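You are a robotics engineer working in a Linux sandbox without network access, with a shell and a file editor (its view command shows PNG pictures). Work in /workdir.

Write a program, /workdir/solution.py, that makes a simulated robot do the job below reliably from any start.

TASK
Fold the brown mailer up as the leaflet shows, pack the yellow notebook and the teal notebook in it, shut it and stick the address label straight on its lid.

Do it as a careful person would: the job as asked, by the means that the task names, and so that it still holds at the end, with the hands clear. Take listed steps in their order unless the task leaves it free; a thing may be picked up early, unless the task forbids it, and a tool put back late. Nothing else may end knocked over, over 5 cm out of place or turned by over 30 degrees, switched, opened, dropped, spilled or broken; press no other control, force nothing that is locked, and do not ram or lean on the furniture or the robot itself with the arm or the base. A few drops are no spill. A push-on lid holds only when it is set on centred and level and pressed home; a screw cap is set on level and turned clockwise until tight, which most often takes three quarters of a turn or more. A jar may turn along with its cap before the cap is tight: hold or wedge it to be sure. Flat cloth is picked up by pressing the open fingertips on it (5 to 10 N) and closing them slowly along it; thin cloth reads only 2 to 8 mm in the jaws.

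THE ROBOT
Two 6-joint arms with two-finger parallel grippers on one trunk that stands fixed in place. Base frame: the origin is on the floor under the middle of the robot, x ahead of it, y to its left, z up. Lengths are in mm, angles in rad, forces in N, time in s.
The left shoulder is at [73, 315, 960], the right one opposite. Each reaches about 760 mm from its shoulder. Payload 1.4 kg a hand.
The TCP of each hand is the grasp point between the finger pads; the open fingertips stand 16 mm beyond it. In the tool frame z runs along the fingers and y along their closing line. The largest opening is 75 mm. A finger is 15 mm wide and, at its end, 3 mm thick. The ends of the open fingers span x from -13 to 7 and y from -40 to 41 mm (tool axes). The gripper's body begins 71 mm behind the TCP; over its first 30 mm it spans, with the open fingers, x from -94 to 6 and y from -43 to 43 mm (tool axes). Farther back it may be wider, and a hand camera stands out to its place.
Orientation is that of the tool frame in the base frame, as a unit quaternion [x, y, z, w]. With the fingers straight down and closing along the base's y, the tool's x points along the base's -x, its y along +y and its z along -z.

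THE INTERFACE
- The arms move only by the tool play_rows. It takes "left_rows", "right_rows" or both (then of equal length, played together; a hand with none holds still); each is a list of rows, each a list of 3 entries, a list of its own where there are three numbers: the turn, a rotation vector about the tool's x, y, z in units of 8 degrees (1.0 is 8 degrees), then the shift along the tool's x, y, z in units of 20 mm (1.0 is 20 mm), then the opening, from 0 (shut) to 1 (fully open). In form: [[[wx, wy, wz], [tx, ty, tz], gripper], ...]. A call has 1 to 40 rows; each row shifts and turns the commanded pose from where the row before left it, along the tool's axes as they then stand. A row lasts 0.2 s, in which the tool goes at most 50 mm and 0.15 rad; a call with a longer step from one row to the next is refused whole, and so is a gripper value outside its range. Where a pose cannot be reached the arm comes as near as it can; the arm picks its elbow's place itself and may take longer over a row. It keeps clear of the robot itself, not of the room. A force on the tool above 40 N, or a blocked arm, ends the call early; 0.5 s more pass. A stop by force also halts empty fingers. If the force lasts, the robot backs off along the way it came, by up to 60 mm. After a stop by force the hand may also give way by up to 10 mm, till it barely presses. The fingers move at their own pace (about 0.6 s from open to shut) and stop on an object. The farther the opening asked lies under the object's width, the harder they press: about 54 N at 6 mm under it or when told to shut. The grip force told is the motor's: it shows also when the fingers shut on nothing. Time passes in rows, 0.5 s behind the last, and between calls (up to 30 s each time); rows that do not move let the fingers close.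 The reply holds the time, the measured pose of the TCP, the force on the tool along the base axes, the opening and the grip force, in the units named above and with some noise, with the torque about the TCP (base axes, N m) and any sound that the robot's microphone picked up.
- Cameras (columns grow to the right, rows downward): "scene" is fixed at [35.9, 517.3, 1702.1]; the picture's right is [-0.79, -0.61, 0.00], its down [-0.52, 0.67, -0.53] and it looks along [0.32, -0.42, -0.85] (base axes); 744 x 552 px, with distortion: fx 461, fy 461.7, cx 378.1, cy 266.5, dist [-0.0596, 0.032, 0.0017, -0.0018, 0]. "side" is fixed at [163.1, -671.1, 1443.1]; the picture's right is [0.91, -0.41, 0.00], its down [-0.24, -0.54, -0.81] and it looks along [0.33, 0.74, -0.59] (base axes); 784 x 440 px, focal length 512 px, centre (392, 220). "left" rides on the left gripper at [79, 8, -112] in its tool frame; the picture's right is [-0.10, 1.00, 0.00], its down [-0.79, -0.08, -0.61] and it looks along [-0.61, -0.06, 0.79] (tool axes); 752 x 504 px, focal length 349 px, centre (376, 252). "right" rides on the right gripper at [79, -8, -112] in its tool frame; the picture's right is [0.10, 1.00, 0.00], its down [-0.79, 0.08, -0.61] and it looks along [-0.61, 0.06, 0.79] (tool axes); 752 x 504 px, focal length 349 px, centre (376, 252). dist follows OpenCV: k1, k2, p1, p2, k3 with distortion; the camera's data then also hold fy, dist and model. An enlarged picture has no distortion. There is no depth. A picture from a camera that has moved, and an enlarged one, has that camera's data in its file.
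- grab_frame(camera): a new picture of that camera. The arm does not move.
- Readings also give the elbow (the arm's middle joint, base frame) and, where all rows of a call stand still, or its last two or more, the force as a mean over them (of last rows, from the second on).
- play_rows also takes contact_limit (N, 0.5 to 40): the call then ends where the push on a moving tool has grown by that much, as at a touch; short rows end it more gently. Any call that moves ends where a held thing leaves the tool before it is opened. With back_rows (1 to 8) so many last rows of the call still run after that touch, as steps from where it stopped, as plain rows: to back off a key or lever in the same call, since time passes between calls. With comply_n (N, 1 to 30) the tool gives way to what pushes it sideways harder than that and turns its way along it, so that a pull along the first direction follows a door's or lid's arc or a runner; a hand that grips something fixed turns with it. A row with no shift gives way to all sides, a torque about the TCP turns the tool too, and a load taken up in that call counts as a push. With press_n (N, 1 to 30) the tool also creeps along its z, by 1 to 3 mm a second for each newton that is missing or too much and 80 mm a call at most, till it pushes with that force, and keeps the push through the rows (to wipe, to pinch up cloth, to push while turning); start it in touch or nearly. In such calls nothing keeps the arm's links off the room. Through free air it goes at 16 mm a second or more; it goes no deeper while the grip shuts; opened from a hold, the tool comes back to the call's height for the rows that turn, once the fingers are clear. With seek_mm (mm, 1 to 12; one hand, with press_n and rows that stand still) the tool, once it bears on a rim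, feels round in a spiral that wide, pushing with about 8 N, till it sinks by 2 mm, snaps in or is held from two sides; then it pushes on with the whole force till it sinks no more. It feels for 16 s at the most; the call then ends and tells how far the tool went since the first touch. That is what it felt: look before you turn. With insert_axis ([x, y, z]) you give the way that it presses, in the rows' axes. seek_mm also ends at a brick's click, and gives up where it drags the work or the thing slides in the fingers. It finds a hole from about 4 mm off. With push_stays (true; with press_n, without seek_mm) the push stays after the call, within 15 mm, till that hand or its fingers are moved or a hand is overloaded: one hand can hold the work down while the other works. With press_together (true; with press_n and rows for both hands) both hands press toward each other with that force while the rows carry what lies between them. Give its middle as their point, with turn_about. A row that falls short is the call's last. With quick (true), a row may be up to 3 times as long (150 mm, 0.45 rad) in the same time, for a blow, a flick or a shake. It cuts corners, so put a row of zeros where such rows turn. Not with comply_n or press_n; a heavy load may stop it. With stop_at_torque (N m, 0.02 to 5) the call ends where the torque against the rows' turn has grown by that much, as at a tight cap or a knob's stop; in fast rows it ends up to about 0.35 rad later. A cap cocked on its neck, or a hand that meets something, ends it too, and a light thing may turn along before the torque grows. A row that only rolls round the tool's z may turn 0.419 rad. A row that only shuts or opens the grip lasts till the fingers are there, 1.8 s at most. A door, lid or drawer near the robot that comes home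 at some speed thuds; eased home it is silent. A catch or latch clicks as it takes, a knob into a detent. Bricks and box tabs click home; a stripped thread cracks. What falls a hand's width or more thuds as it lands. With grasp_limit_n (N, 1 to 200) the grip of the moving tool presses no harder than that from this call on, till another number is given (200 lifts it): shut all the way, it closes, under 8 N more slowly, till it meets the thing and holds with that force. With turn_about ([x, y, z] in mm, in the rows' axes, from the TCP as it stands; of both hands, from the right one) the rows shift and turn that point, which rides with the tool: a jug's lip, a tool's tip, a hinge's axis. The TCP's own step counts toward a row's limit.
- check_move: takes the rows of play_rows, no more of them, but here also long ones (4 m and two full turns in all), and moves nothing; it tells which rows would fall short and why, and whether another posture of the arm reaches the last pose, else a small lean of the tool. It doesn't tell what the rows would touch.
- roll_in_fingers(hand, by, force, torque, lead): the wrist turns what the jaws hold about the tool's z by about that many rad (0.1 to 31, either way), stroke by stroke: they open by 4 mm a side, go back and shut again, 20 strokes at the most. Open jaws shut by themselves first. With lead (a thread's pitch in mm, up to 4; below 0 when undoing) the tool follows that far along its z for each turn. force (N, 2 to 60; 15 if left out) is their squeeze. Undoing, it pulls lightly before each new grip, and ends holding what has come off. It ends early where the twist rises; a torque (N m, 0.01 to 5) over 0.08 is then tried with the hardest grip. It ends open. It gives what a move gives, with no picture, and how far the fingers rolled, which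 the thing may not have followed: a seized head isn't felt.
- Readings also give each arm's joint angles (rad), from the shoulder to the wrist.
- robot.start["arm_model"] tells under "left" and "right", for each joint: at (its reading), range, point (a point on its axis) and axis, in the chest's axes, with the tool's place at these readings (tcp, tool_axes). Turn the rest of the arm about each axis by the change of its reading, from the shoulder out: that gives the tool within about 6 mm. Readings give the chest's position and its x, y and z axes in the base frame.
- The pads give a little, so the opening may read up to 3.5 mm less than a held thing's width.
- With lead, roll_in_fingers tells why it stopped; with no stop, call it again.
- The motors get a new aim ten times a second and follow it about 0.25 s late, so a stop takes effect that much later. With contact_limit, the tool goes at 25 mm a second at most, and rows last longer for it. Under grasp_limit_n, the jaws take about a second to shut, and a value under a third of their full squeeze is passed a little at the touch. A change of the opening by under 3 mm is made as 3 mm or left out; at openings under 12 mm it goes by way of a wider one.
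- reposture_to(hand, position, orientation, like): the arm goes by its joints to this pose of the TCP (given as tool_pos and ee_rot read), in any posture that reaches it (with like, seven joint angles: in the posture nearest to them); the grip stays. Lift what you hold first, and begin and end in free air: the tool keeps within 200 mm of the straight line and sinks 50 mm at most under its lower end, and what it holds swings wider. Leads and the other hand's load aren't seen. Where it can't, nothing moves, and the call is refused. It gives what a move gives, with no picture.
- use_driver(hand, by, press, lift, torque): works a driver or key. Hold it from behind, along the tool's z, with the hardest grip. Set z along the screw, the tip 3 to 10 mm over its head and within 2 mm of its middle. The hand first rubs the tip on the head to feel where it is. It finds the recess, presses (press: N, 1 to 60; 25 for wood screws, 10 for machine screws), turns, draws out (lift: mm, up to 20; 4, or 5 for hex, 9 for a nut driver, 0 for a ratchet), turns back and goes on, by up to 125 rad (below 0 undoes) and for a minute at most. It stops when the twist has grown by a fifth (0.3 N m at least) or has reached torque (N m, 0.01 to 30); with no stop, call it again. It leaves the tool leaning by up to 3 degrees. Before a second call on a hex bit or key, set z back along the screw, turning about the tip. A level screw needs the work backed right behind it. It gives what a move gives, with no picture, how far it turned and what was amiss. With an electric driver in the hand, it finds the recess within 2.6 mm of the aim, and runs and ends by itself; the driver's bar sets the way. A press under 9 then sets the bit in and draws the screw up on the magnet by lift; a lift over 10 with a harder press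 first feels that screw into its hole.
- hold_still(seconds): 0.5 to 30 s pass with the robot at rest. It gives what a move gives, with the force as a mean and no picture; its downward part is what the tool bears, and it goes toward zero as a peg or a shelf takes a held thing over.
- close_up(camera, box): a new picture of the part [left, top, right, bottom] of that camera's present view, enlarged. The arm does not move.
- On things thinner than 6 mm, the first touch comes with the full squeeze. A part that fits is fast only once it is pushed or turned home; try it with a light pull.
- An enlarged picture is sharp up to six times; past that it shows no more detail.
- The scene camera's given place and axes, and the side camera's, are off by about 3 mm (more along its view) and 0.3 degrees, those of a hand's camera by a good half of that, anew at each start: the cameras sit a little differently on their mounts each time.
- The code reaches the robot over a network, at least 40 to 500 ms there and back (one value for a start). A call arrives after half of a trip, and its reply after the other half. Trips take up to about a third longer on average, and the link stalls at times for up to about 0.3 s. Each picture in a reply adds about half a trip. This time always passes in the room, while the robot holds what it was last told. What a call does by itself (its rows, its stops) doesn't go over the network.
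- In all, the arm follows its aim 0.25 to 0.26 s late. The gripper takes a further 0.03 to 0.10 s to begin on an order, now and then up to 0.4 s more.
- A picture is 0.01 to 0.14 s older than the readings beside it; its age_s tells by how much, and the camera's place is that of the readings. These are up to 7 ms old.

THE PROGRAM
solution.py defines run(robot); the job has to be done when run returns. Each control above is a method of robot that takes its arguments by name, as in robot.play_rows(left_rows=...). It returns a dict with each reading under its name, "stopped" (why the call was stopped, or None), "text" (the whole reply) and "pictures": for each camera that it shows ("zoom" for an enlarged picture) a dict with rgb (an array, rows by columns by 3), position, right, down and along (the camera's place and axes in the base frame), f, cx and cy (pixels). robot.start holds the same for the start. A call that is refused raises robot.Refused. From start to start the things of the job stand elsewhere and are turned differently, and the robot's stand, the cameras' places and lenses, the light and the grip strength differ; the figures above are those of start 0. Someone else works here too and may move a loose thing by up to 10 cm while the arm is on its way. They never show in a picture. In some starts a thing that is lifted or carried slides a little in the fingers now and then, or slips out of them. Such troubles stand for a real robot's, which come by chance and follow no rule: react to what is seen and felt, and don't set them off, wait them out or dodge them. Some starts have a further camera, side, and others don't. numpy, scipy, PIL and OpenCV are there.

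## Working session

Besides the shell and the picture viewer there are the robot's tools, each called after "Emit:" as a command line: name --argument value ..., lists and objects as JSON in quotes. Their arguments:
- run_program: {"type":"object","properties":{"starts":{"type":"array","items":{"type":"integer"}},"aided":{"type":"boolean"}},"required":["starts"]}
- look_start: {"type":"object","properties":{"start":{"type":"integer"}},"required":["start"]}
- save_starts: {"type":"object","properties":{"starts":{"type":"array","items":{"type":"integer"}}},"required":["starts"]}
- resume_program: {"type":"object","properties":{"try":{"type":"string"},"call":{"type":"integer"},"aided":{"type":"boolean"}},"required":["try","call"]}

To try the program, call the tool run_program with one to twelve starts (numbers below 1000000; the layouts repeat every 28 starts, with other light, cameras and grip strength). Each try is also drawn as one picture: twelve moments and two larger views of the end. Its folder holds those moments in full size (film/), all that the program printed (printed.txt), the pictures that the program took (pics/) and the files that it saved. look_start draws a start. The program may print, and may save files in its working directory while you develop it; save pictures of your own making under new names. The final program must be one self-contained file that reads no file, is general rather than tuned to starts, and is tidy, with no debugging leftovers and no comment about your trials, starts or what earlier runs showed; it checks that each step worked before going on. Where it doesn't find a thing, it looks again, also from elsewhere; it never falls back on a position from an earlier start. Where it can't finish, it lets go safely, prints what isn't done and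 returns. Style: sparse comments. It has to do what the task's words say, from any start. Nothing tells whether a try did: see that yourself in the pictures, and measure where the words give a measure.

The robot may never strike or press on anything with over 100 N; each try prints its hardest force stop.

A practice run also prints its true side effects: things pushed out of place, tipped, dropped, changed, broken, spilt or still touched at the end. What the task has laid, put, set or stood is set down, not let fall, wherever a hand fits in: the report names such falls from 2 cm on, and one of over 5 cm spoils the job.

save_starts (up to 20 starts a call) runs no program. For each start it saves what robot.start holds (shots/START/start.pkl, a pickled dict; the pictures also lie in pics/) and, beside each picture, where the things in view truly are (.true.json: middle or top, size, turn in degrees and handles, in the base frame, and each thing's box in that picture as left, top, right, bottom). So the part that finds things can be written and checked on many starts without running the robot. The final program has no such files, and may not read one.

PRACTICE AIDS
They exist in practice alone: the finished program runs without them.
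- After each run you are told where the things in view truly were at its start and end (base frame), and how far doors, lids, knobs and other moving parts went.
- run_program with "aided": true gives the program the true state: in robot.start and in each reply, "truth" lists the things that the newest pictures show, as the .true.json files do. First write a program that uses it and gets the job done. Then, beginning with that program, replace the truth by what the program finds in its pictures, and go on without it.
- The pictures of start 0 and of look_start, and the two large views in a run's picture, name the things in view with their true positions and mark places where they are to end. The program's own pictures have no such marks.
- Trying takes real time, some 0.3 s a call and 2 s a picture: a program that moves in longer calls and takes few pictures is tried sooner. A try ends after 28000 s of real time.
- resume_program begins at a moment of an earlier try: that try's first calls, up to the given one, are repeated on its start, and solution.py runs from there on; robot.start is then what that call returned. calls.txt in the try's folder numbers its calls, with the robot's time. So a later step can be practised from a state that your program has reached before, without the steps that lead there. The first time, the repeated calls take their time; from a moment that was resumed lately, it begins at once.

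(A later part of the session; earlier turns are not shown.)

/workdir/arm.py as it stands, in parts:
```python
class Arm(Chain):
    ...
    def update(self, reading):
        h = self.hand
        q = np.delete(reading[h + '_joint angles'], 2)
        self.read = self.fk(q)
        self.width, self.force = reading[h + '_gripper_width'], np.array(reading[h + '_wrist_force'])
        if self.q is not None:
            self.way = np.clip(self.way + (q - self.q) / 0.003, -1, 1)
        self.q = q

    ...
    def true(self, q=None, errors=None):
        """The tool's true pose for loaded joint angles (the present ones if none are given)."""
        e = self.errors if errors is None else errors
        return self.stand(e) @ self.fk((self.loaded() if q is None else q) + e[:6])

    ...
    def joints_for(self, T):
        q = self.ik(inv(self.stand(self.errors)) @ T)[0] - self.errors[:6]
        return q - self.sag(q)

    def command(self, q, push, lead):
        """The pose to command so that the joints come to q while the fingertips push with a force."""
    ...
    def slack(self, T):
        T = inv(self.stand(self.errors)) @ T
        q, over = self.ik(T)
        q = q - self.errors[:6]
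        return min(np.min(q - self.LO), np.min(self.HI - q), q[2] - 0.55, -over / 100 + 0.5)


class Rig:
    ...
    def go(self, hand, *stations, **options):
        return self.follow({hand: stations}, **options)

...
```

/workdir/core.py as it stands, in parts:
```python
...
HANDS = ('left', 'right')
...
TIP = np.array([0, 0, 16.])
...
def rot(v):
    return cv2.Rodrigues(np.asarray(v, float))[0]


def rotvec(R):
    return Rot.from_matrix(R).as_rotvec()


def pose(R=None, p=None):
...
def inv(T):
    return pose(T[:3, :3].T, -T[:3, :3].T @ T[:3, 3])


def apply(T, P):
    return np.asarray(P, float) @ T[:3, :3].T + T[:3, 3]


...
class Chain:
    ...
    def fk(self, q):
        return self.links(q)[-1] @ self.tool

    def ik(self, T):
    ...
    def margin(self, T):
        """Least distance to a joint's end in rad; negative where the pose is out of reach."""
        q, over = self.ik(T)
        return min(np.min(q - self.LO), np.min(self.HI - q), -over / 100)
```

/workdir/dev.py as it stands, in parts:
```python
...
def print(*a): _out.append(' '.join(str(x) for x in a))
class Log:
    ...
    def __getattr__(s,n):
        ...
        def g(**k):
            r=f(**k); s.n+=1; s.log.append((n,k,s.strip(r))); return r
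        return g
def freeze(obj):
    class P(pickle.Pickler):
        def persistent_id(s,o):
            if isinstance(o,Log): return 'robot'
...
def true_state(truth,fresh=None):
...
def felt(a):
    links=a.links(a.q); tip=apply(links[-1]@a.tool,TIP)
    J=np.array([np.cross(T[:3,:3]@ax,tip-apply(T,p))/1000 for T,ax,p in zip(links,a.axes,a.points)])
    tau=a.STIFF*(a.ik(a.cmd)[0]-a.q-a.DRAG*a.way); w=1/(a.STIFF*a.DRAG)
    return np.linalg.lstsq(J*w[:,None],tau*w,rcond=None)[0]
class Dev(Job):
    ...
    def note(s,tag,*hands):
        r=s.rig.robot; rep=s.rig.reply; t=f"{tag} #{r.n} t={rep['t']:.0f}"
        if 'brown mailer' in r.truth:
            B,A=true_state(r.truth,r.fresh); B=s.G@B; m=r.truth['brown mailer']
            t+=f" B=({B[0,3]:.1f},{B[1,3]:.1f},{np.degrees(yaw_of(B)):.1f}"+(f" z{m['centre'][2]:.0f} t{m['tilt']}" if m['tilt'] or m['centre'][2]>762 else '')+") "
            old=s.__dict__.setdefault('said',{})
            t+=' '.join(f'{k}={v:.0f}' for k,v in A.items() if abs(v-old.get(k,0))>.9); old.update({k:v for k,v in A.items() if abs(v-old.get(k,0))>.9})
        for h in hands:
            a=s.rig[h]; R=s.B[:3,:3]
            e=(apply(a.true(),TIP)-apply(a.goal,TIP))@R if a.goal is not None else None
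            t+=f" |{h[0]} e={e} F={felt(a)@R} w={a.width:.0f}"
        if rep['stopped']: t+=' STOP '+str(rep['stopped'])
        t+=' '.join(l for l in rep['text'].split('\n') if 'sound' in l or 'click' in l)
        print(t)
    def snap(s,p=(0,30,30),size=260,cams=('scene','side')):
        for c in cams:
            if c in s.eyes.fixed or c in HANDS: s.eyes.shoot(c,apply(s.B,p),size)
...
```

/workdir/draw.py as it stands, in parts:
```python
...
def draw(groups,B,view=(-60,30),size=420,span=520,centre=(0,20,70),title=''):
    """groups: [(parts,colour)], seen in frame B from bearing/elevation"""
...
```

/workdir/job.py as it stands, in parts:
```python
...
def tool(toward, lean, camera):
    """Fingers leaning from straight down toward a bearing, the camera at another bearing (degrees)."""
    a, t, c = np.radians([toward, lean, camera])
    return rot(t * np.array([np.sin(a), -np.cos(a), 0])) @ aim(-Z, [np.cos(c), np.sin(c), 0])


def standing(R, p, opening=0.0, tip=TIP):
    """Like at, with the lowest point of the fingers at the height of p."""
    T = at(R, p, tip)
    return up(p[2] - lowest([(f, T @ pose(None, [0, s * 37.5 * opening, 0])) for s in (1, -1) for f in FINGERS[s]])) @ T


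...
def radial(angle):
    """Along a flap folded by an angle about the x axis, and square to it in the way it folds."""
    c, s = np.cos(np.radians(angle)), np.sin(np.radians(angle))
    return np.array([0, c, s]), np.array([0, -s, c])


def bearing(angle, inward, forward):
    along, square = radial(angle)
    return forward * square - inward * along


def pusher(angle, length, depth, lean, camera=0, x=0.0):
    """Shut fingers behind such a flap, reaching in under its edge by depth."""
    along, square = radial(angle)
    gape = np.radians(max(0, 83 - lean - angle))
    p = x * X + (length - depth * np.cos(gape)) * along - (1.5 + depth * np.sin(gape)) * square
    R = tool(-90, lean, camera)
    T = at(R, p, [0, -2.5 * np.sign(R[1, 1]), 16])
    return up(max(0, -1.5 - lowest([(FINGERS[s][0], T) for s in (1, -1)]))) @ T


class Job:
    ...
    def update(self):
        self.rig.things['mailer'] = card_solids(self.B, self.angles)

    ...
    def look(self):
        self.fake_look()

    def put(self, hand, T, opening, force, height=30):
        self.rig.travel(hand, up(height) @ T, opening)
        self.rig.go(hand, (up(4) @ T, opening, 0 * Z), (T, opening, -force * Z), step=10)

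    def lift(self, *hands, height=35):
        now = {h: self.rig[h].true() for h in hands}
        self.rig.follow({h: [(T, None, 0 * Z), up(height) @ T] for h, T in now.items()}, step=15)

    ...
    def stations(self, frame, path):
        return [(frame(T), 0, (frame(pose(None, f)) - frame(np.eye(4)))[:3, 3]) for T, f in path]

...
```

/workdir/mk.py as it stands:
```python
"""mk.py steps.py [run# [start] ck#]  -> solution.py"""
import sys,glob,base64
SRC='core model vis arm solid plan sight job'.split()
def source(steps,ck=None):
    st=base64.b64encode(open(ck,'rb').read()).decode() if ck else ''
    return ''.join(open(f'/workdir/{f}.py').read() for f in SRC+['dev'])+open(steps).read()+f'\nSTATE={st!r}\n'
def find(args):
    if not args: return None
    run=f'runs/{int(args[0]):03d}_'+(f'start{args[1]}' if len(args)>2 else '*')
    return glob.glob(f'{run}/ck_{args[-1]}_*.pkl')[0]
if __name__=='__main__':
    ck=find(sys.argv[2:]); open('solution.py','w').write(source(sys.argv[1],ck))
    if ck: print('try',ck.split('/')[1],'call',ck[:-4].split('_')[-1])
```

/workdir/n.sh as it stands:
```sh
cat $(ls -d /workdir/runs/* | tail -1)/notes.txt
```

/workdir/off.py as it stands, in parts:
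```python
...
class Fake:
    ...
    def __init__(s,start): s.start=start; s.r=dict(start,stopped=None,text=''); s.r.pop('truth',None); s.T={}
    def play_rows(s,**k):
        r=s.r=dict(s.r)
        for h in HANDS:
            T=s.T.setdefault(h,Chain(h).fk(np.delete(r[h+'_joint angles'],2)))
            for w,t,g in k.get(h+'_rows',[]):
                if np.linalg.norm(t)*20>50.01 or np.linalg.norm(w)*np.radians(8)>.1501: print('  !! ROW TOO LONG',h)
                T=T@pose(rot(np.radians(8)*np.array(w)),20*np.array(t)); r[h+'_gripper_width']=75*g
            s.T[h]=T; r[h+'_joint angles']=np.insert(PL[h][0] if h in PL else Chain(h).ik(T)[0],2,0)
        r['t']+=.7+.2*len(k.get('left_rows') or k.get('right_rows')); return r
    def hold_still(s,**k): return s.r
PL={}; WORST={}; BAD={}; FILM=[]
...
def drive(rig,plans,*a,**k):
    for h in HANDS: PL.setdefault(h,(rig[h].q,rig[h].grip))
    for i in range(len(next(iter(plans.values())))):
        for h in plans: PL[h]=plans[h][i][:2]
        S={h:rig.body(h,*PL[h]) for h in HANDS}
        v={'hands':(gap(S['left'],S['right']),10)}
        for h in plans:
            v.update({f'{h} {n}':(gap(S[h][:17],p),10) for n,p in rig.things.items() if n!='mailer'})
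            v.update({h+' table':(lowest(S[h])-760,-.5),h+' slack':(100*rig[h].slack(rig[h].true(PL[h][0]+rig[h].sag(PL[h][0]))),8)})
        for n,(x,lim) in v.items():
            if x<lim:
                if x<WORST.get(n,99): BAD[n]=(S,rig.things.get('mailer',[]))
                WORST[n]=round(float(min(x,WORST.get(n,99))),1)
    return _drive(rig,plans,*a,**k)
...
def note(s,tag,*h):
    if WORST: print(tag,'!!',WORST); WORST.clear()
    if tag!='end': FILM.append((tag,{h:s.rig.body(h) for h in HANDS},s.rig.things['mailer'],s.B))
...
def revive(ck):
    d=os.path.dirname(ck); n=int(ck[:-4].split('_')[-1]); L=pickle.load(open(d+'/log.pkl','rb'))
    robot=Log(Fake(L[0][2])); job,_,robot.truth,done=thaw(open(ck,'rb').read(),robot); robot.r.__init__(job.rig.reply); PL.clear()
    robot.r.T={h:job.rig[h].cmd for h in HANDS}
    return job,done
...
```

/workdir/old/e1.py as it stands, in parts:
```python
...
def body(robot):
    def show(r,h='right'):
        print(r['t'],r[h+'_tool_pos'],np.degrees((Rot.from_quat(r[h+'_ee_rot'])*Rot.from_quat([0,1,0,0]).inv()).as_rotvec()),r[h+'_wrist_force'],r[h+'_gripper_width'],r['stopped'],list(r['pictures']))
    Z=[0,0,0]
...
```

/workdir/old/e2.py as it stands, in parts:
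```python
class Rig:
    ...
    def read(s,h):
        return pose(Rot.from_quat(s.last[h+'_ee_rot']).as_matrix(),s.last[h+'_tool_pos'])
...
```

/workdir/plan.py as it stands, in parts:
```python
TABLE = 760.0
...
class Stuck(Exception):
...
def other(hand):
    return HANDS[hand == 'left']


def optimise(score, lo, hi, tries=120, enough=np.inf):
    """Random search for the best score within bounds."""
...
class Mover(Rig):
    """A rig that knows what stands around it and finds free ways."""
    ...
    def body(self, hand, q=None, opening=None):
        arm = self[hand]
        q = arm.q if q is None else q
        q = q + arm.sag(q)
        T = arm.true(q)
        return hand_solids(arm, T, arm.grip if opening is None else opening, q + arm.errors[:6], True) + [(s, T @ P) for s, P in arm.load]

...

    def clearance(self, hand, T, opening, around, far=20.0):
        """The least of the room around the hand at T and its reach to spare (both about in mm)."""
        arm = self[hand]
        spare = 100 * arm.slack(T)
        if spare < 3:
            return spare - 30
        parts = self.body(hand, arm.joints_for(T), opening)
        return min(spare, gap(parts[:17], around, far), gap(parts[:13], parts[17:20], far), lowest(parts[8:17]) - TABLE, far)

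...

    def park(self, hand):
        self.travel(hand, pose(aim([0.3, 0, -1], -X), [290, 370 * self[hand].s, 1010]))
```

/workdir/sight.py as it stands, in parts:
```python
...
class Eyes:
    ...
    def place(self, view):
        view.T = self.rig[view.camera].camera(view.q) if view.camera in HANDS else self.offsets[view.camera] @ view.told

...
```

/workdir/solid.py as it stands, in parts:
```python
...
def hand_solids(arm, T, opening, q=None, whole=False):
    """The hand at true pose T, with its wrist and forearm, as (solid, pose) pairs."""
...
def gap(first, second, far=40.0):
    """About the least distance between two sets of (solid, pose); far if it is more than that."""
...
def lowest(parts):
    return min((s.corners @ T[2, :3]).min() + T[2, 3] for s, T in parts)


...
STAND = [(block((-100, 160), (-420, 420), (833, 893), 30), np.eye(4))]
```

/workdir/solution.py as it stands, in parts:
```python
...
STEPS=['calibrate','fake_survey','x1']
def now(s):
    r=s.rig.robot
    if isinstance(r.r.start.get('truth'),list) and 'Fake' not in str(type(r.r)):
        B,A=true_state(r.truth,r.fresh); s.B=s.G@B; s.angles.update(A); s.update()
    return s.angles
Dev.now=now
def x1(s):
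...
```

View /workdir/v/a.jpg

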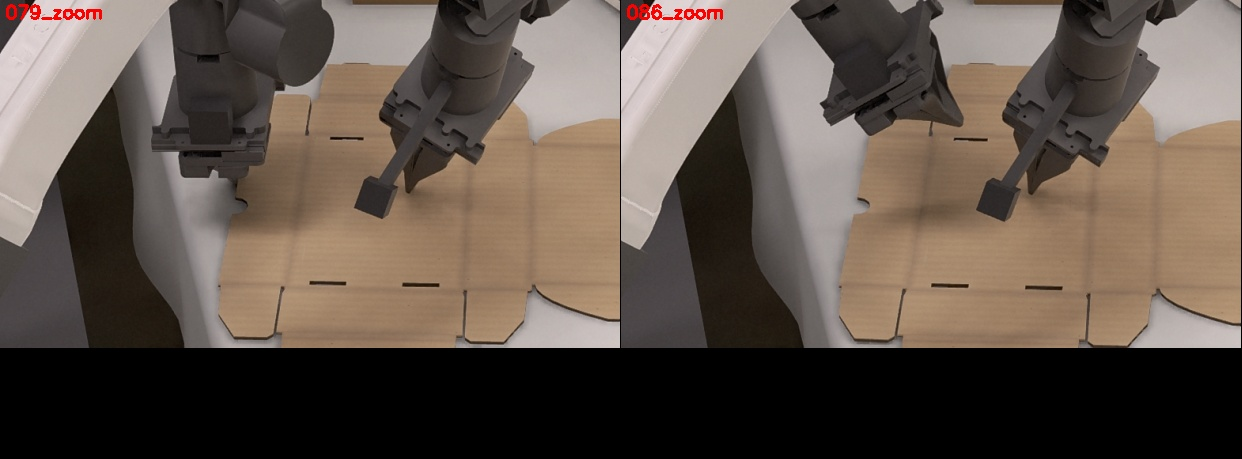

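```bash
cd /workdir && cat > q.py <<'E'
import sys; sys.argv=['x']
from off import *
def replay(run,ck):
    job,done=revive(mk.find(ck)); rig=job.rig
    L=pickle.load(open(glob.glob(f'runs/{run:03d}_*')[0]+'/log.pkl','rb'))
    cmd={h:rig[h].cmd for h in HANDS}
    for n,k,r in L[1:16]:
        if n!='play_rows': continue
        for h in HANDS:
            for w,t,g in k.get(h+'_rows',[]): cmd[h]=cmd[h]@pose(rot(np.radians(8)*np.array(w)),20*np.array(t))
        C={h:hand_solids(rig[h],cmd[h],0,whole=True) for h in HANDS}; R={h:hand_solids(rig[h],rig[h].fk(np.delete(r[h+'_joint angles'],2)),0,whole=True) for h in HANDS}
        h='left' if 'left_rows' in k else 'right'; o=other(h)
        print(h,'cmd-cmd %.0f cmd-read %.0f read-read %.0f'%(gap(C[h],C[o]),gap(C[h],R[o]),gap(R[h],R[o])),'stand %.0f'%gap(C[h][:17],STAND),'lag',cmd[h][:3,3]-r[h+'_tool_pos'],r[h+'_wrist_force'],'margin %.2f'%rig[h].margin(cmd[h]),np.degrees(rig[h].ik(cmd[h])[0]))
    return L
L=replay(29,['28','2']); print(L[8][2]['text'][:900])
replay(26,['23','4']); print(); replay(27,['23','4'])
E
python q.py
```

```text
right cmd-cmd 40 cmd-read 40 read-read 40 stand 40 lag [-2.1  2.9 -0.4] [4.2, -0.6, -0.1] margin 0.82 [29.3 47.7 79.4 40.6 64.1 -8.5]
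right cmd-cmd 40 cmd-read 40 read-read 40 stand 40 lag [-41.8 -54.2 -80.2] [-2.9, -1.8, 27.9] margin 0.90 [ 29.3  59.3  86.2  36.7  76.1 -11. ]
left cmd-cmd 18 cmd-read 26 read-read 27 stand 34 lag [ 0.5 -1.4 -1. ] [-0.8, 1.9, 0.8] margin 0.80 [ 55.6  33.6 103.2  42.1  90.4 -50.4]
left cmd-cmd 25 cmd-read 38 read-read 37 stand 40 lag [-1.7  0.8 -6.2] [-1.4, 2.2, 3.9] margin 0.89 [ 55.6  37.2 105.6  37.1  90.  -50.1]
left cmd-cmd -8 cmd-read 10 read-read 34 stand 40 lag [ 63.6 -38.6  17.5] [-13.6, 6.2, 2.2] margin 1.11 [ 53.2  37.1 101.4  24.2  97.8 -53.6]
left cmd-cmd -13 cmd-read 1 read-read 34 stand 40 lag [ 72.  -43.5  40.6] [-13.2, 6.7, 2.9] margin 1.09 [ 53.1  34.7 100.1  25.6  98.8 -53.8]
left cmd-cmd -14 cmd-read -1 read-read 34 stand 40 lag [ 77.2 -45.8  52. ] [-12.4, 6.8, 3.6] margin 1.08 [ 53.   33.7  99.4  25.9  99.5 -53.9]
left cmd-cmd -22 cmd-read -9 read-read 33 stand 40 lag [ 93.9 -51.8  77.6] [-13.5, 7.2, 3.9] margin 1.10 [ 52.6  31.8  97.8  25.2 101.9 -54.5]
left cmd-cmd -27 cmd-read -17 read-read 33 stand 40 lag [115.3 -57.6 114.2] [-13.0, 5.8, 3.4] margin 1.10 [ 52.4  29.2  96.5  22.7 106.1 -55.2]
left cmd-cmd -31 cmd-read -20 read-read 33 stand 40 lag [134.1 -62.6 158.9] [-11.0, 4.9, 3.4] margin 1.09 [ 52.9  25.4  97.7  15.6 112.5 -55.3]
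left cmd-cmd -27 cmd-read -21 read-read 40 stand 40 lag [143.4 -65.4 169.3] [-0.5, 0.0, -0.5] margin 1.09 [ 53.6  23.9 100.5  10.3 115.5 -55.1]
left cmd-cmd -13 cmd-read -12 read-read 25 stand 40 lag [ 87.8 -37.6 193.6] [3.4, -3.5, 1.1] margin 0.92 [ 56.6  15.7 109.9 -10.9 125.2 -63.8]
left cmd-cmd -12 cmd-read -10 read-read 28 stand 40 lag [ 82.6 -36.7 194.5] [1.8, -1.5, -3.0] margin 0.89 [ 56.8  15.5 112.  -16.6 126.9 -66.2]
left cmd-cmd -11 cmd-read -8 read-read 23 stand 40 lag [ 78.6 -34.  199.2] [1.4, -0.6, 2.0] margin 0.86 [ 57.   16.  114.3 -24.9 128.8 -68.9]
t: 113.1
left_tool_pos: [300.7, 27.8, 778.3]
left_ee_rot: [0.796, 0.604, 0.017, 0.02]
left_wrist_force: [-13.5, 7.2, 3.9]
left_torque: [-0.06, 0.02, 0.0]
left_gripper_width: 0.0
left_grasp_force: 44.8
left_joint angles: [0.956, 0.644, 0.0, 1.815, 0.641, 1.604, -0.888]
left_elbow: [162.9, 153.9, 1171.1]
left hand out of reach, approached as far as the arm can: row 1 (row 1: the arm would meet the other arm; short by 16.0 mm and 0.035 rad)
right_tool_pos: [420.4, -29.8, 772.2]
right_ee_rot: [-0.334, 0.915, 0.221, 0.054]
right_wrist_force: [-0.7, -0.5, 27.3]
right_torque: [0.21, -0.08, 0.06]
right_gripper_width: 0.0
right_grasp_force: 44.6
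right_joint angles: [0.506, 0.89, 0.0, 1.424, 0.641, 1.15, -0.155]
right_elbow: [256.9, -191.0, 1125.9]
left joints allow a turn about the tool's z of: [1.047, 0.0]
chest position: [-0.6, 0.0, 960.1]
chest axes: [[1.0, 0.0, 0.0007], [0.0, 1.0, -0.0001], [
right cmd-cmd 40 cmd-read 40 read-read 40 stand 40 lag [-0.7  2.4 -1.2] [-0.8, -1.2, 1.1] margin 1.08 [ 28.2  34.6 104.3  26.   69.4  34.3]
right cmd-cmd 40 cmd-read 40 read-read 40 stand 40 lag [-41.4 -63.8 -67.2] [1.3, 0.6, 26.6] margin 1.11 [ 28.2  46.1 110.6  24.2  83.4  31.7]
left cmd-cmd 40 cmd-read 25 read-read 22 stand 40 lag [ 2.8  0.  -1.7] [-2.2, 1.4, 0.5] margin 0.67 [33.4 43.  86.  49.9 90.8 28.1]
left cmd-cmd 40 cmd-read 22 read-read 19 stand 40 lag [-0.7  3.  -5.2] [-0.8, -1.8, 5.1] margin 0.76 [33.  46.4 88.6 44.6 90.8 27.8]
left cmd-cmd 23 cmd-read 4 read-read 15 stand 40 lag [  8.1 -53.1   6.4] [-2.6, 10.3, 2.8] margin 0.88 [36.1 46.4 85.9 37.7 81.7 30.9]
left cmd-cmd 38 cmd-read 26 read-read 27 stand 40 lag [0.3 0.8 1.9] [2.7, -2.0, -0.6] margin 0.93 [32.5 38.3 91.6 34.9 70.7 27.8]
left cmd-cmd 40 cmd-read 40 read-read 40 stand 40 lag [-0.1  2.4  1.2] [2.4, -1.3, 0.0] margin 0.93 [29.3 36.  95.7 34.6 70.1 24.3]
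left cmd-cmd 40 cmd-read 40 read-read 40 stand 40 lag [-0.2 -5.  -1. ] [-2.4, 2.1, 1.6] margin 0.97 [ 21.5  41.3 106.8  18.5  57.6  19.8]
left cmd-cmd 40 cmd-read 37 read-read 40 stand 40 lag [ 0.8 -2.3  5. ] [1.1, 1.5, -1.4] margin 0.85 [ 24.6  36.3 103.9  19.2  50.8  23.5]
left cmd-cmd 40 cmd-read 30 read-read 32 stand 40 lag [ 1.1 -1.3  3.2] [1.6, 0.4, -1.4] margin 0.90 [ 26.6  36.2 102.1  21.1  53.4  25. ]
left cmd-cmd 38 cmd-read 23 read-read 22 stand 40 lag [-0.8 -0.3 -1.7] [-3.9, 2.5, -0.2] margin 1.01 [30.5 38.2 98.1 24.6 59.7 28. ]
left cmd-cmd 30 cmd-read 18 read-read 19 stand 40 lag [-0.2 -0.7 -1.4] [-6.1, 3.3, 0.2] margin 1.07 [32.3 39.8 95.9 26.5 63.2 29.3]
left cmd-cmd 23 cmd-read 16 read-read 16 stand 40 lag [-0.5 -0.3 -2.1] [-1.6, 1.6, 0.5] margin 1.04 [33.9 41.8 93.8 28.4 66.9 30.5]
left cmd-cmd 17 cmd-read 10 read-read 11 stand 40 lag [ 0.5 -0.9 -1.6] [-1.7, 1.1, 1.1] margin 1.04 [34.5 43.6 93.3 28.3 68.8 31. ]
left cmd-cmd 23 cmd-read 6 read-read 9 stand 40 lag [-0.7 -0.4 -2.5] [-2.1, 2.5, 2.1] margin 1.04 [34.9 45.4 93.1 28.4 70.8 31.4]

right cmd-cmd 40 cmd-read 40 read-read 40 stand 40 lag [-0.7  2.4 -1.2] [-0.8, -1.2, 1.1] margin 1.08 [ 28.2  34.6 104.3  26.   69.4  34.3]
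right cmd-cmd 40 cmd-read 40 read-read 40 stand 40 lag [-41.5 -63.5 -67.1] [0.7, 0.4, 26.6] margin 1.11 [ 28.2  46.1 110.6  24.2  83.4  31.7]
left cmd-cmd 40 cmd-read 21 read-read 21 stand 40 lag [ 0.2  0.8 -1.3] [-3.7, 2.5, 0.7] margin 0.71 [33.4 44.5 87.1 47.3 90.8 28.1]
left cmd-cmd 40 cmd-read 22 read-read 20 stand 40 lag [-0.8  2.7 -5.6] [1.5, -0.4, 3.0] margin 0.76 [33.2 46.4 88.6 44.6 90.9 27.9]
left cmd-cmd 23 cmd-read 4 read-read 16 stand 40 lag [  6.9 -52.6   6.3] [-3.6, 11.7, 2.6] margin 0.88 [36.1 46.4 85.9 37.7 81.8 30.9]
left cmd-cmd 22 cmd-read 13 read-read 19 stand 40 lag [ 10.9 -61.7  25.5] [-1.5, 11.0, -5.2] margin 0.84 [36.3 43.3 84.5 39.6 80.4 31.2]
left cmd-cmd 40 cmd-read 23 read-read 20 stand 40 lag [1.6 2.7 2.2] [-2.5, 2.8, 0.2] margin 0.72 [33.  44.3 87.9 46.7 90.8 27.7]
left cmd-cmd 40 cmd-read 25 read-read 23 stand 40 lag [1.1 2.1 1.3] [4.1, -4.2, -1.0] margin 0.71 [33.  43.8 87.1 47.6 90.8 27.9]
left cmd-cmd 40 cmd-read 25 read-read 20 stand 40 lag [-2.9  3.2 -9.9] [0.0, -2.0, 6.0] margin 0.77 [33.1 47.  88.9 44.1 91.1 27.9]
left cmd-cmd 17 cmd-read -1 read-read 17 stand 40 lag [  6.1 -63.4   3. ] [-4.7, 15.6, 2.3] margin 0.92 [36.6 47.2 86.  35.5 79.8 31.5]
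left cmd-cmd 13 cmd-read 5 read-read 18 stand 40 lag [ 12.  -73.6  29.7] [4.0, 9.2, -3.3] margin 0.87 [36.8 43.2 84.2 37.9 78.4 31.7]
left cmd-cmd 40 cmd-read 23 read-read 23 stand 40 lag [-1.3  3.2 -1.8] [3.6, -3.2, 0.5] margin 0.72 [33.  44.3 87.9 46.6 90.8 27.7]
left cmd-cmd 35 cmd-read 5 read-read 7 stand 40 lag [-2.8 -0.3 -3.2] [1.3, -0.6, 0.6] margin 0.61 [35.6 47.5 82.2 52.9 95.5 30.2]
left cmd-cmd 34 cmd-read 5 read-read 4 stand 40 lag [ -3.3   0.8 -10.1] [-2.3, 2.0, 4.7] margin 0.67 [35.5 49.9 83.5 49.5 95.6 30.2]
left cmd-cmd 7 cmd-read -22 read-read 2 stand 40 lag [  6.7 -68.1  -0.3] [-1.2, 12.5, 5.0] margin 0.83 [38.7 50.1 80.5 40.3 84.5 33.7]
```

```bash
cd /workdir
python - <<'E'
s=open('plan.py').read()
a=s.index('    def clearance('); b=s.index('    def park(')
s=s[:a]+'''    def bodies(self, hand, station=None):
        """The arm as it truly stands at a station (or now), and as it is commanded there."""
        arm = self[hand]
        if station is None:
            return self.body(hand), hand_solids(arm, arm.cmd, arm.grip, whole=True)
        T, opening, push = station
        q = arm.joints_for(T)
        return self.body(hand, q, opening), hand_solids(arm, arm.command(q, push, 0), opening, whole=True)

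    def clearance(self, hand, station, mate, card, far=20.0):
        """The least of the room around the hand and its reach to spare (both about in mm)."""
        far = min(far, 100 * self[hand].slack(station[0]))
        if far < 0:
            return far - 30
        real, told = self.bodies(hand, station)
        things = [part for name, parts in self.things.items() if name != 'mailer' for part in parts]
        for first, second, spare in ((real[:17] + real[20:], things + mate[0], 0), (told[:17], mate[1] + STAND, 0),
                                     (told[:13], told[17:20], 0), (real[:17], card, 12)):
            far = min(far, gap(first, second, max(far - spare, 1)) + spare)
        return min(far, lowest(real[8:17]) - TABLE + 5)

    def choose(self, hand, make, best, spread, least=6.0):
        """make(*numbers) gives (station, the other arm, card to keep clear of) for moments of a move; returns numbers near the best that leave room."""
        best, spread, top = np.array(best, float), np.array(spread, float), [-np.inf]

        def score(x):
            cost, room = 3 * np.linalg.norm((x - best) / np.maximum(spread, 1e-9)), 20
            for moment in make(*x):
                room = min(room, self.clearance(hand, *moment, max(room, 1)))
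                if room - cost < top[0]:
                    break
            top[0] = max(top[0], room - cost)
            return room - cost

        _, x = optimise(score, best - spread, best + spread, enough=17.5)
        room = min(self.clearance(hand, *moment) for moment in make(*x))
        print('choose', hand, x, round(room, 1))  #DEV
        if room < least:
            raise Stuck(f'there is no room for the {hand} hand')
        return x

'''+s[b:]
open('plan.py','w').write(s)
s=open('job.py').read()
s=s.replace('''def pusher(angle, length, depth, lean, camera=0, x=0.0):''','''def pusher(angle, length, depth, lean, camera=0, x=0.0, slant=0.0):''').replace('''    R = tool(-90, lean, camera)
''','''    R = rot(-X * np.radians(lean)) @ tool(180, slant, camera)
''')
open('job.py','w').write(s)
s=open('dev.py').read()
s=s.replace("""r=f(**k); s.n+=1;""","""r=f(**k); s.n+=1
            for l in r.get('text','').split('\\n'):
                if 'out of reach' in l or 'sound' in l or 'stopped' in l or 'heard' in l: print(f'  [{s.n}]',l[:12],'..',l[-110:])
           """)
s=s.replace("""        if rep['stopped']: t+=' STOP '+str(rep['stopped'])
        t+=' '.join(l for l in rep['text'].split('\\n') if 'sound' in l or 'click' in l)
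""","")
s=s.replace("""    def snap(""","""    def now(s):
        r=s.rig.robot
        if 'Fake' not in str(type(r.r)):
            B,A=true_state(r.truth,r.fresh); s.B=s.G@B; s.angles.update(A); s.update()
        return s.angles
    def snap(""")
open('dev.py','w').write(s)
s=open('off.py').read()
s=s.replace("""        v={'hands':(gap(S['left'],S['right']),10)}
""","""        for h in plans: CM[h]=rig[h].command(plans[h][i][0],plans[h][i][2],0)
        C={h:hand_solids(rig[h],CM.get(h,rig[h].cmd),PL[h][1],whole=True) for h in HANDS}
        v={'hands':(gap(S['left'],S['right']),10),'cmd hands':(gap(C['left'],C['right']),5),'cmd stand':(min(gap(C[h][:17],STAND) for h in plans),5),'cmd margin':(min(100*rig[h].margin(CM[h]) for h in plans),2)}
""").replace("PL={};","PL={}; CM={};").replace("PL.clear()","PL.clear(); CM.clear()")
open('off.py','w').write(s)
E
grep -n "s.n+=1" -A4 dev.py
cat > st.py <<'E'
STEPS=['calibrate','fake_survey','x1']
def x1(s):
    rig=s.rig; H,P='right','left'; place=lambda T:s.B@T
    frame=lambda T:place(pose(rot(Z*np.pi),[-35,-62.5,0])@T); Rf=frame(np.eye(4))[:3,:3]; a=rig[P]
    lean=lambda A:np.interp(A,[20,70,140],[0,20,30]); depth=lambda A:np.interp(A,[30,60],[0,10])
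    st=lambda A,N,R,d=0:s.stations(frame,[(pusher(A,48,depth(A),lean(A),0,0,20),bearing(A,N,R)-d*Z)])[0]
    mates=[rig.bodies(P,st(*x)) for x in ((168,0,10),(0,11,0),(15,11,7),(50,2,8),(90,0,10),(130,0,10))]
    hold=lambda toward,lean,cam,x,y:(place(standing(tool(toward,lean,cam),[x,y,1.5])),0,-22*Z)
    x=rig.choose(H,lambda *x:[(hold(*x),m,[]) for m in mates],[180,25,-45,-20,15],[90,20,70,15,12],-50)
    s.put(H, hold(*x)[0], 0, 22); s.now()
    def say(tag):
        t=apply(inv(frame(np.eye(4)))@a.true(),TIP); A=s.now()['front']; al,sq=radial(A); F=felt(a)@Rf
        print(tag,'angle',A,'tip rho',round(t@al,1),'off',round(t@sq,1),'N',round(-F@al,1),'R',round(F@sq,1),'M',round(F@sq*min(t@al,48)/1000,2),s.B[:2,3],-a.force@Rf@sq//1)
    s.put(P,frame(pose(None,5*Y))@inv(frame(np.eye(4)))@st(0,0,0)[0],0,2,height=25)
    rig.go(P,st(0,11,0,4),step=3); say(0)
    R=0
    for A,N in ((5,11),(10,11),(15,11),(22,10),(30,8),(40,5),(50,2),(60,0),(75,0),(90,0),(105,0),(120,0),(135,0),(150,0),(160,0),(168,0)):
        R=A/2 if A<13 else np.clip(felt(a)@Rf@radial(s.angles['front'])[1],5,16)
        rig.go(P,st(A,N,R),step=4 if A<35 else 8); say(A)
        if A in (30,90,135,168): s.snap((0,-50,30),160,['side'])
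    for A,k in ((160,.6),(140,.3),(120,.1),(100,0),(75,0)):
        rig.go(P,st(A,0,R*k),step=12); say(A)
    s.lift(P,H,height=50); s.note('end'); s.look()
Dev.x1=x1
E
python off.py st.py 28 2 | grep -v angle; python mk.py st.py 28 2
```

```text
18:            r=f(**k); s.n+=1
19-            for l in r.get('text','').split('\n'):
20-                if 'out of reach' in l or 'sound' in l or 'stopped' in l or 'heard' in l: print(f'  [{s.n}]',l[:12],'..',l[-110:])
21-            s.log.append((n,k,s.strip(r))); return r
22-        return g
choose right [208.7  27.4 -71.6 -14.9   8.6] 20.0
== x1 1.7s cpu, t=135
try 028_start15 call 50
```

Emit:
resume_program --try "028_start15" --call 50 --aided true

```text
start 15: the program ran to its end; ended at 138 s after 34 calls; force stops 0; side effects: none; picture: runs/030_start15/film.png
truly, at the start (base frame, mm): brown mailer middle [396.0, -33.0, 761.0], turned -106.0 degrees; yellow notebook middle [515.0, 329.0, 815.0], turned 0.0 degrees; brown mailer inside top [400.0, -34.0, 763.0], turned -106.0 degrees; teal notebook middle [502.0, 274.0, 815.0], turned 0.0 degrees; address label middle [568.0, -345.0, 835.0], turned -91.0 degrees; brown mailer right front ear middle [280.0, -127.0, 761.0], turned to -0.0 degrees (shut 90.0, open 0.0); brown mailer right outer wall middle [362.0, -151.0, 761.0], turned to 0.0 degrees (shut 90.0, open 0.0); brown mailer right wall top middle [355.0, -177.0, 761.0], turned to 0.0 degrees (shut 90.0, open 0.0); brown mailer left front ear middle [347.0, 108.0, 761.0], turned to -0.0 degrees (shut 90.0, open 0.0); brown mailer front wall middle [313.0, -9.0, 761.0], turned to 0.0 degrees (shut 90.0, open 0.0); brown mailer right inner wall middle [347.0, -203.0, 761.0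], turned to 0.0 degrees (shut 90.0, open 0.0); brown mailer left inner wall middle [444.0, 137.0, 761.0], turned to 0.0 degrees (shut 90.0, open 0.0); brown mailer left wall top middle [437.0, 111.0, 761.0], turned to 0.0 degrees (shut 90.0, open 0.0); brown mailer left outer wall middle [429.0, 85.0, 761.0], turned to 0.0 degrees (shut 90.0, open 0.0); brown mailer right back ear middle [444.0, -174.0, 761.0], turned to 0.0 degrees (shut 90.0, open 0.0); brown mailer back wall middle [479.0, -57.0, 761.0], turned to -0.0 degrees (shut 90.0, open 0.0)
truly, at the end (base frame, mm): brown mailer middle [404.0, -35.0, 762.0], turned -107.0 degrees; yellow notebook middle [515.0, 329.0, 815.0], turned 0.0 degrees; brown mailer inside top [407.0, -37.0, 763.0], turned -107.0 degrees; teal notebook middle [502.0, 274.0, 815.0], turned 0.0 degrees; address label middle [568.0, -345.0, 835.0], turned -91.0 degrees; brown mailer front wall middle [321.0, -10.0, 762.0], turned to 0.4 degrees (shut 90.0, open 0.0); brown mailer left front ear middle [358.0, 107.0, 762.0], turned to 0.0 degrees (shut 90.0, open 0.0); brown mailer left outer wall middle [440.0, 82.0, 762.0], turned to 0.2 degrees (shut 90.0, open 0.0); brown mailer back wall middle [486.0, -61.0, 762.0], turned to -0.0 degrees (shut 90.0, open 0.0); brown mailer left wall top middle [448.0, 108.0, 762.0], turned to -0.0 degrees (shut 90.0, open 0.0); brown mailer left inner wall middle [456.0, 133.0, 762.0], turned to -0.0 degrees (shut 90.0, open 0.0); brown mailer left back ear middle [521.0, 56.0, 762.0], turned to 0.1 degrees (shut 90.0, open 0.0); brown mailer right front ear middle [286.0, -127.0, 762.0], turned to 0.0 degrees (shut 90.0, open 0.0); brown mailer right outer wall middle [368.0, -152.0, 762.0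], turned to 0.1 degrees (shut 90.0, open 0.0); brown mailer lid middle [567.0, -86.0, 761.0], turned to 0.0 degrees (shut 90.0, open 0.0); brown mailer right back ear middle [449.0, -177.0, 762.0], turned to 0.0 degrees (shut 90.0, open 0.0)
truly, parts that move: brown mailer right front ear turns from 90 (shut) to 0 (open) degrees: -0 at the start, -0 to -0 on the way, 0 at the end; brown mailer right outer wall turns from 90 (shut) to 0 (open) degrees: 0 at the start, 0 to 0.1 on the way, 0.1 at the end; brown mailer right wall top turns from 90 (shut) to 0 (open) degrees: 0 at the start, 0 to 0 on the way, -0 at the end; brown mailer left front ear turns from 90 (shut) to 0 (open) degrees: -0 at the start, -0 to -0 on the way, 0 at the end; brown mailer front wall turns from 90 (shut) to 0 (open) degrees: 0 at the start, 0 to 0.4 on the way, 0.4 at the end; brown mailer right inner wall turns from 90 (shut) to 0 (open) degrees: 0 at the start, 0 to 0 on the way, 0 at the end; brown mailer left inner wall turns from 90 (shut) to 0 (open) degrees: 0 at the start, 0 to 0 on the way, -0 at the end; brown mailer left wall top turns from 90 (shut) to 0 (open) degrees: 0 at the start, 0 to 0 on the way, -0 at the end
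```

```bash
cd /workdir && sh n.sh
```

```text
== x1
choose right [208.7  27.4 -71.6 -14.9   8.6] 20.0
0 angle -0.0 tip rho 41.6 off 2.2 N 10.6 R -4.2 M -0.17 [397.6 -35.6] -5.0
  [56] stopped in r .. row 2 (left hand): the arm was blocked (hand on something outside); the commanded pose is now the measured one
5 angle 0.4 tip rho 52.5 off 1.9 N 0.2 R -0.2 M -0.01 [402.4 -36.7] -1.0
10 angle 0.4 tip rho -63.2 off 62.1 N -1.1 R -0.2 M 0.01 [404.  -37.4] 0.0
15 angle 0.4 tip rho -64.7 off 67.0 N -1.9 R -0.1 M 0.01 [404.  -37.4] 2.0
22 angle 0.4 tip rho -59.7 off 67.9 N -1.7 R 0.1 M -0.0 [404.  -37.4] 0.0
30 angle 0.4 tip rho -45.4 off 65.9 N -2.7 R 1.3 M -0.06 [404.  -37.4] 1.0
40 angle 0.4 tip rho -28.1 off 60.5 N -2.3 R 1.1 M -0.03 [404.  -37.3] 1.0
50 angle 0.4 tip rho -21.9 off 60.6 N -2.1 R 0.8 M -0.02 [404.  -37.3] 0.0
60 angle 0.4 tip rho -24.4 off 60.4 N -2.3 R 0.9 M -0.02 [404.  -37.3] 0.0
75 angle 0.4 tip rho -33.5 off 70.1 N -1.4 R -0.5 M 0.02 [404.  -37.3] 1.0
90 angle 0.4 tip rho -37.8 off 66.4 N -2.9 R 1.0 M -0.04 [404.  -37.3] -5.0
105 angle 0.4 tip rho -40.2 off 58.7 N -2.1 R 0.2 M -0.01 [404.  -37.3] -2.0
120 angle 0.4 tip rho -39.2 off 45.9 N -1.8 R 0.0 M -0.0 [404.  -37.3] -1.0
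135 angle 0.4 tip rho -36.9 off 30.4 N -2.3 R 0.7 M -0.02 [404.  -37.3] -3.0
150 angle 0.4 tip rho -31.9 off 12.2 N -2.7 R 1.2 M -0.04 [404.  -37.3] -1.0
160 angle 0.4 tip rho -29.3 off 3.5 N -2.4 R 0.2 M -0.01 [403.9 -37.1] -4.0
168 angle 0.4 tip rho -29.6 off 2.6 N 0.8 R -4.3 M 0.13 [404.2 -37.3] -7.0
160 angle 0.4 tip rho -32.4 off 5.8 N -3.2 R 2.4 M -0.08 [404.4 -37.3] 4.0
140 angle 0.4 tip rho -35.3 off 26.4 N -4.3 R 2.6 M -0.09 [404.4 -37.3] 1.0
120 angle 0.4 tip rho -24.9 off 37.6 N -2.4 R 0.5 M -0.01 [404.4 -37.1] 2.0
100 angle 0.4 tip rho -13.0 off 40.8 N -3.4 R 1.7 M -0.02 [404.4 -37.1] 1.0
75 angle 0.4 tip rho 2.3 off 39.7 N -3.0 R 1.9 M 0.0 [404.4 -36.8] 0.0
end #81 t=136 B=(404.4,-36.8,-107.1) 
done 46s #84 t=138 B=(404.4,-36.8,-107.1) 
```

```bash
cd /workdir && cat > q.py <<'E'
import sys; sys.argv=['x']
from off import *
def replay(run,ck,sl):
    job,done=revive(mk.find(ck)); rig=job.rig
    L=pickle.load(open(glob.glob(f'runs/{run:03d}_*')[0]+'/log.pkl','rb'))
    cmd={h:rig[h].cmd for h in HANDS}
    for i,(n,k,r) in enumerate(L[1:]):
        if n!='play_rows': continue
        for h in HANDS:
            for w,t,g in k.get(h+'_rows',[]): cmd[h]=cmd[h]@pose(rot(np.radians(8)*np.array(w)),20*np.array(t))
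        h='left' if 'left_rows' in k else 'right'; q=np.delete(r[h+'_joint angles'],2); D=inv(rig[h].fk(q))@cmd[h]
        if i in sl: print(h,len(k[h+'_rows']),r['t'],'lag %.0f mm %.2f rad'%(np.linalg.norm(D[:3,3]),np.linalg.norm(rotvec(D[:3,:3]))),r[h+'_wrist_force'],np.degrees(rig[h].ik(cmd[h])[0]-q),r['stopped'] and 'STOP')
        if r['stopped']: cmd[h]=rig[h].fk(q)
    return L
L=replay(30,['28','2'],range(8)); print(L[6][2]['text'][:700])
replay(27,['23','4'],range(24)); 
E
python q.py; grep -h -o "blocked ([^)]*)" -r runs/*/printed.txt runs/*/notes.txt runs/*/calls.txt | sort | uniq -c; sed -n 55,57p runs/030*/calls.txt
```

```text
right 16 101.8 lag 4 mm 0.01 rad [-7.4, -4.6, 1.4] [ 0.3 -0.2  0.5 -0.6 -0.5  0.5] None
right 9 104.2 lag 96 mm 0.25 rad [0.8, -0.5, 25.6] [ 0.2  7.3  3.8 -4.  12.9 -1.9] None
left 17 108.3 lag 4 mm 0.02 rad [0.7, 0.0, 1.2] [ 0.4  0.4  0.   0.1 -0.2 -0.4] None
left 4 109.7 lag 7 mm 0.02 rad [-4.1, 4.7, 4.9] [ 0.1  0.9  0.3 -0.2  0.  -0.1] None
left 3 111.0 lag 83 mm 0.31 rad [-7.7, 1.2, 4.2] [ -1.6  -0.1  -2.3 -13.6   5.5  -2.5] None
left 2 112.5 lag 114 mm 0.41 rad [-3.9, 1.5, 0.8] [ -1.4  -1.8  -3.6 -16.3   6.3  -3.2] STOP
left 4 114.0 lag 3 mm 0.02 rad [-4.3, 2.1, -0.4] [-0.3  0.  -0.4  1.2 -0.8  0.5] None
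left 2 115.0 lag 5 mm 0.04 rad [3.9, -3.3, -2.2] [-0.4  0.3 -0.7  2.2 -0.9  0.3] None
t: 112.5
left_tool_pos: [296.2, 36.6, 781.1]
left_ee_rot: [0.78, 0.603, -0.134, 0.105]
left_wrist_force: [-3.9, 1.5, 0.8]
left_torque: [0.01, 0.12, 0.03]
left_gripper_width: 0.0
left_grasp_force: 44.7
left_joint angles: [0.806, 0.489, 0.0, 2.051, 0.417, 1.283, -0.993]
left_elbow: [159.9, 195.9, 1193.1]
right_tool_pos: [412.4, -31.9, 781.5]
right_ee_rot: [0.032, 0.973, 0.212, -0.085]
right_wrist_force: [-0.7, -0.9, 0.5]
right_torque: [0.07, -0.01, 0.0]
right_gripper_width: 0.0
right_grasp_force: 44.5
right_joint angles: [0.438, 0.962, 0.0, 1.321, 0.812, 1.112, 0.515]
right_elbow: [274.1, -200.0, 1110.9]
left joints allow a turn about the tool's z of: [1.047, -3.142]
chest position: [0.0, 0.1,
right 15 134.5 lag 3 mm 0.01 rad [-0.8, -1.2, 1.1] [ 0.1  0.3 -0.2 -0.3 -0.5  0.4] None
right 10 137.2 lag 101 mm 0.32 rad [0.7, 0.4, 26.6] [-0.1  7.4  3.9  2.4 12.6 -2.2] None
left 16 141.3 lag 2 mm 0.01 rad [-3.7, 2.5, 0.7] [-0.   0.3 -0.1 -0.   0.2  0.1] None
left 3 142.7 lag 6 mm 0.01 rad [1.5, -0.4, 3.0] [-0.1  0.6  0.2 -0.4  0.3 -0.1] None
left 3 144.1 lag 53 mm 0.19 rad [-3.6, 11.7, 2.6] [ 2.3  0.3 -1.5 -6.7 -7.3  2.4] None
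left 4 145.7 lag 67 mm 0.24 rad [-1.5, 11.0, -5.2] [ 2.4 -1.9 -1.8 -7.  -8.6  2.7] None
left 3 147.0 lag 4 mm 0.01 rad [-2.5, 2.8, 0.2] [-0.4 -0.4  0.1  0.3  0.2 -0. ] None
left 2 148.2 lag 2 mm 0.01 rad [4.1, -4.2, -1.0] [-0.2 -0.1 -0.   0.2  0.1  0. ] None
left 3 149.6 lag 11 mm 0.02 rad [0.0, -2.0, 6.0] [-0.1  1.2  0.5 -0.8  0.3  0. ] None
left 3 150.9 lag 64 mm 0.23 rad [-4.7, 15.6, 2.3] [ 2.7  0.7 -0.9 -9.5 -9.2  3. ] None
left 4 152.4 lag 80 mm 0.28 rad [4.0, 9.2, -3.3] [  2.9  -1.9  -2.3  -8.4 -10.4   3.1] None
left 4 154.1 lag 4 mm 0.01 rad [3.6, -3.2, 0.5] [-0.1  0.3  0.   0.5  0.3 -0. ] None
left 14 157.7 lag 5 mm 0.01 rad [1.3, -0.6, 0.6] [ 0.1  0.5  0.1 -0.  -0.4  0.1] None
left 3 159.1 lag 11 mm 0.02 rad [-2.3, 2.0, 4.7] [ 0.   1.2  0.5 -0.9 -0.4  0. ] None
left 3 160.6 lag 68 mm 0.25 rad [-1.2, 12.5, 5.0] [  2.7   0.5  -0.6 -10.5  -9.6   3. ] None
left 4 162.2 lag 79 mm 0.29 rad [6.9, 5.5, -4.7] [  2.8  -2.   -1.9  -8.9 -10.1   3.1] None
left 4 163.7 lag 5 mm 0.01 rad [2.3, -2.1, -1.9] [-0.2 -1.   0.6 -0.2  0.3  0.1] None
left 16 167.8 lag 2 mm 0.01 rad [-1.3, 1.3, 0.1] [ 0.   0.6 -0.4  0.1  0.1  0.2] None
left 3 169.2 lag 11 mm 0.02 rad [1.6, -0.7, 4.9] [-0.1  1.2  0.6 -0.9  0.6  0.1] None
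left 3 170.5 lag 56 mm 0.20 rad [-6.7, 15.4, 4.8] [ 2.5  1.1 -1.4 -7.7 -8.6  2.7] None
left 4 172.1 lag 78 mm 0.28 rad [-4.4, 14.3, -3.0] [  2.7  -1.9  -2.2  -7.8 -10.8   3.2] None
left 4 173.7 lag 4 mm 0.01 rad [5.8, -4.3, -2.5] [-0.3 -0.1  0.1  0.5  0.1 -0.2] None
left 9 176.5 lag 3 mm 0.01 rad [3.2, -1.9, -0.3] [ 0.3 -0.2 -0.1 -0.1  0.5  0.5] None
left 3 177.8 lag 5 mm 0.01 rad [-2.0, 2.2, 2.8] [ 0.2  0.8  0.  -0.3  0.2  0.3] None
      2 blocked (hand on something outside)
55 111.0 s play_rows
56 112.5 s play_rows
57 114.0 s play_rows
```

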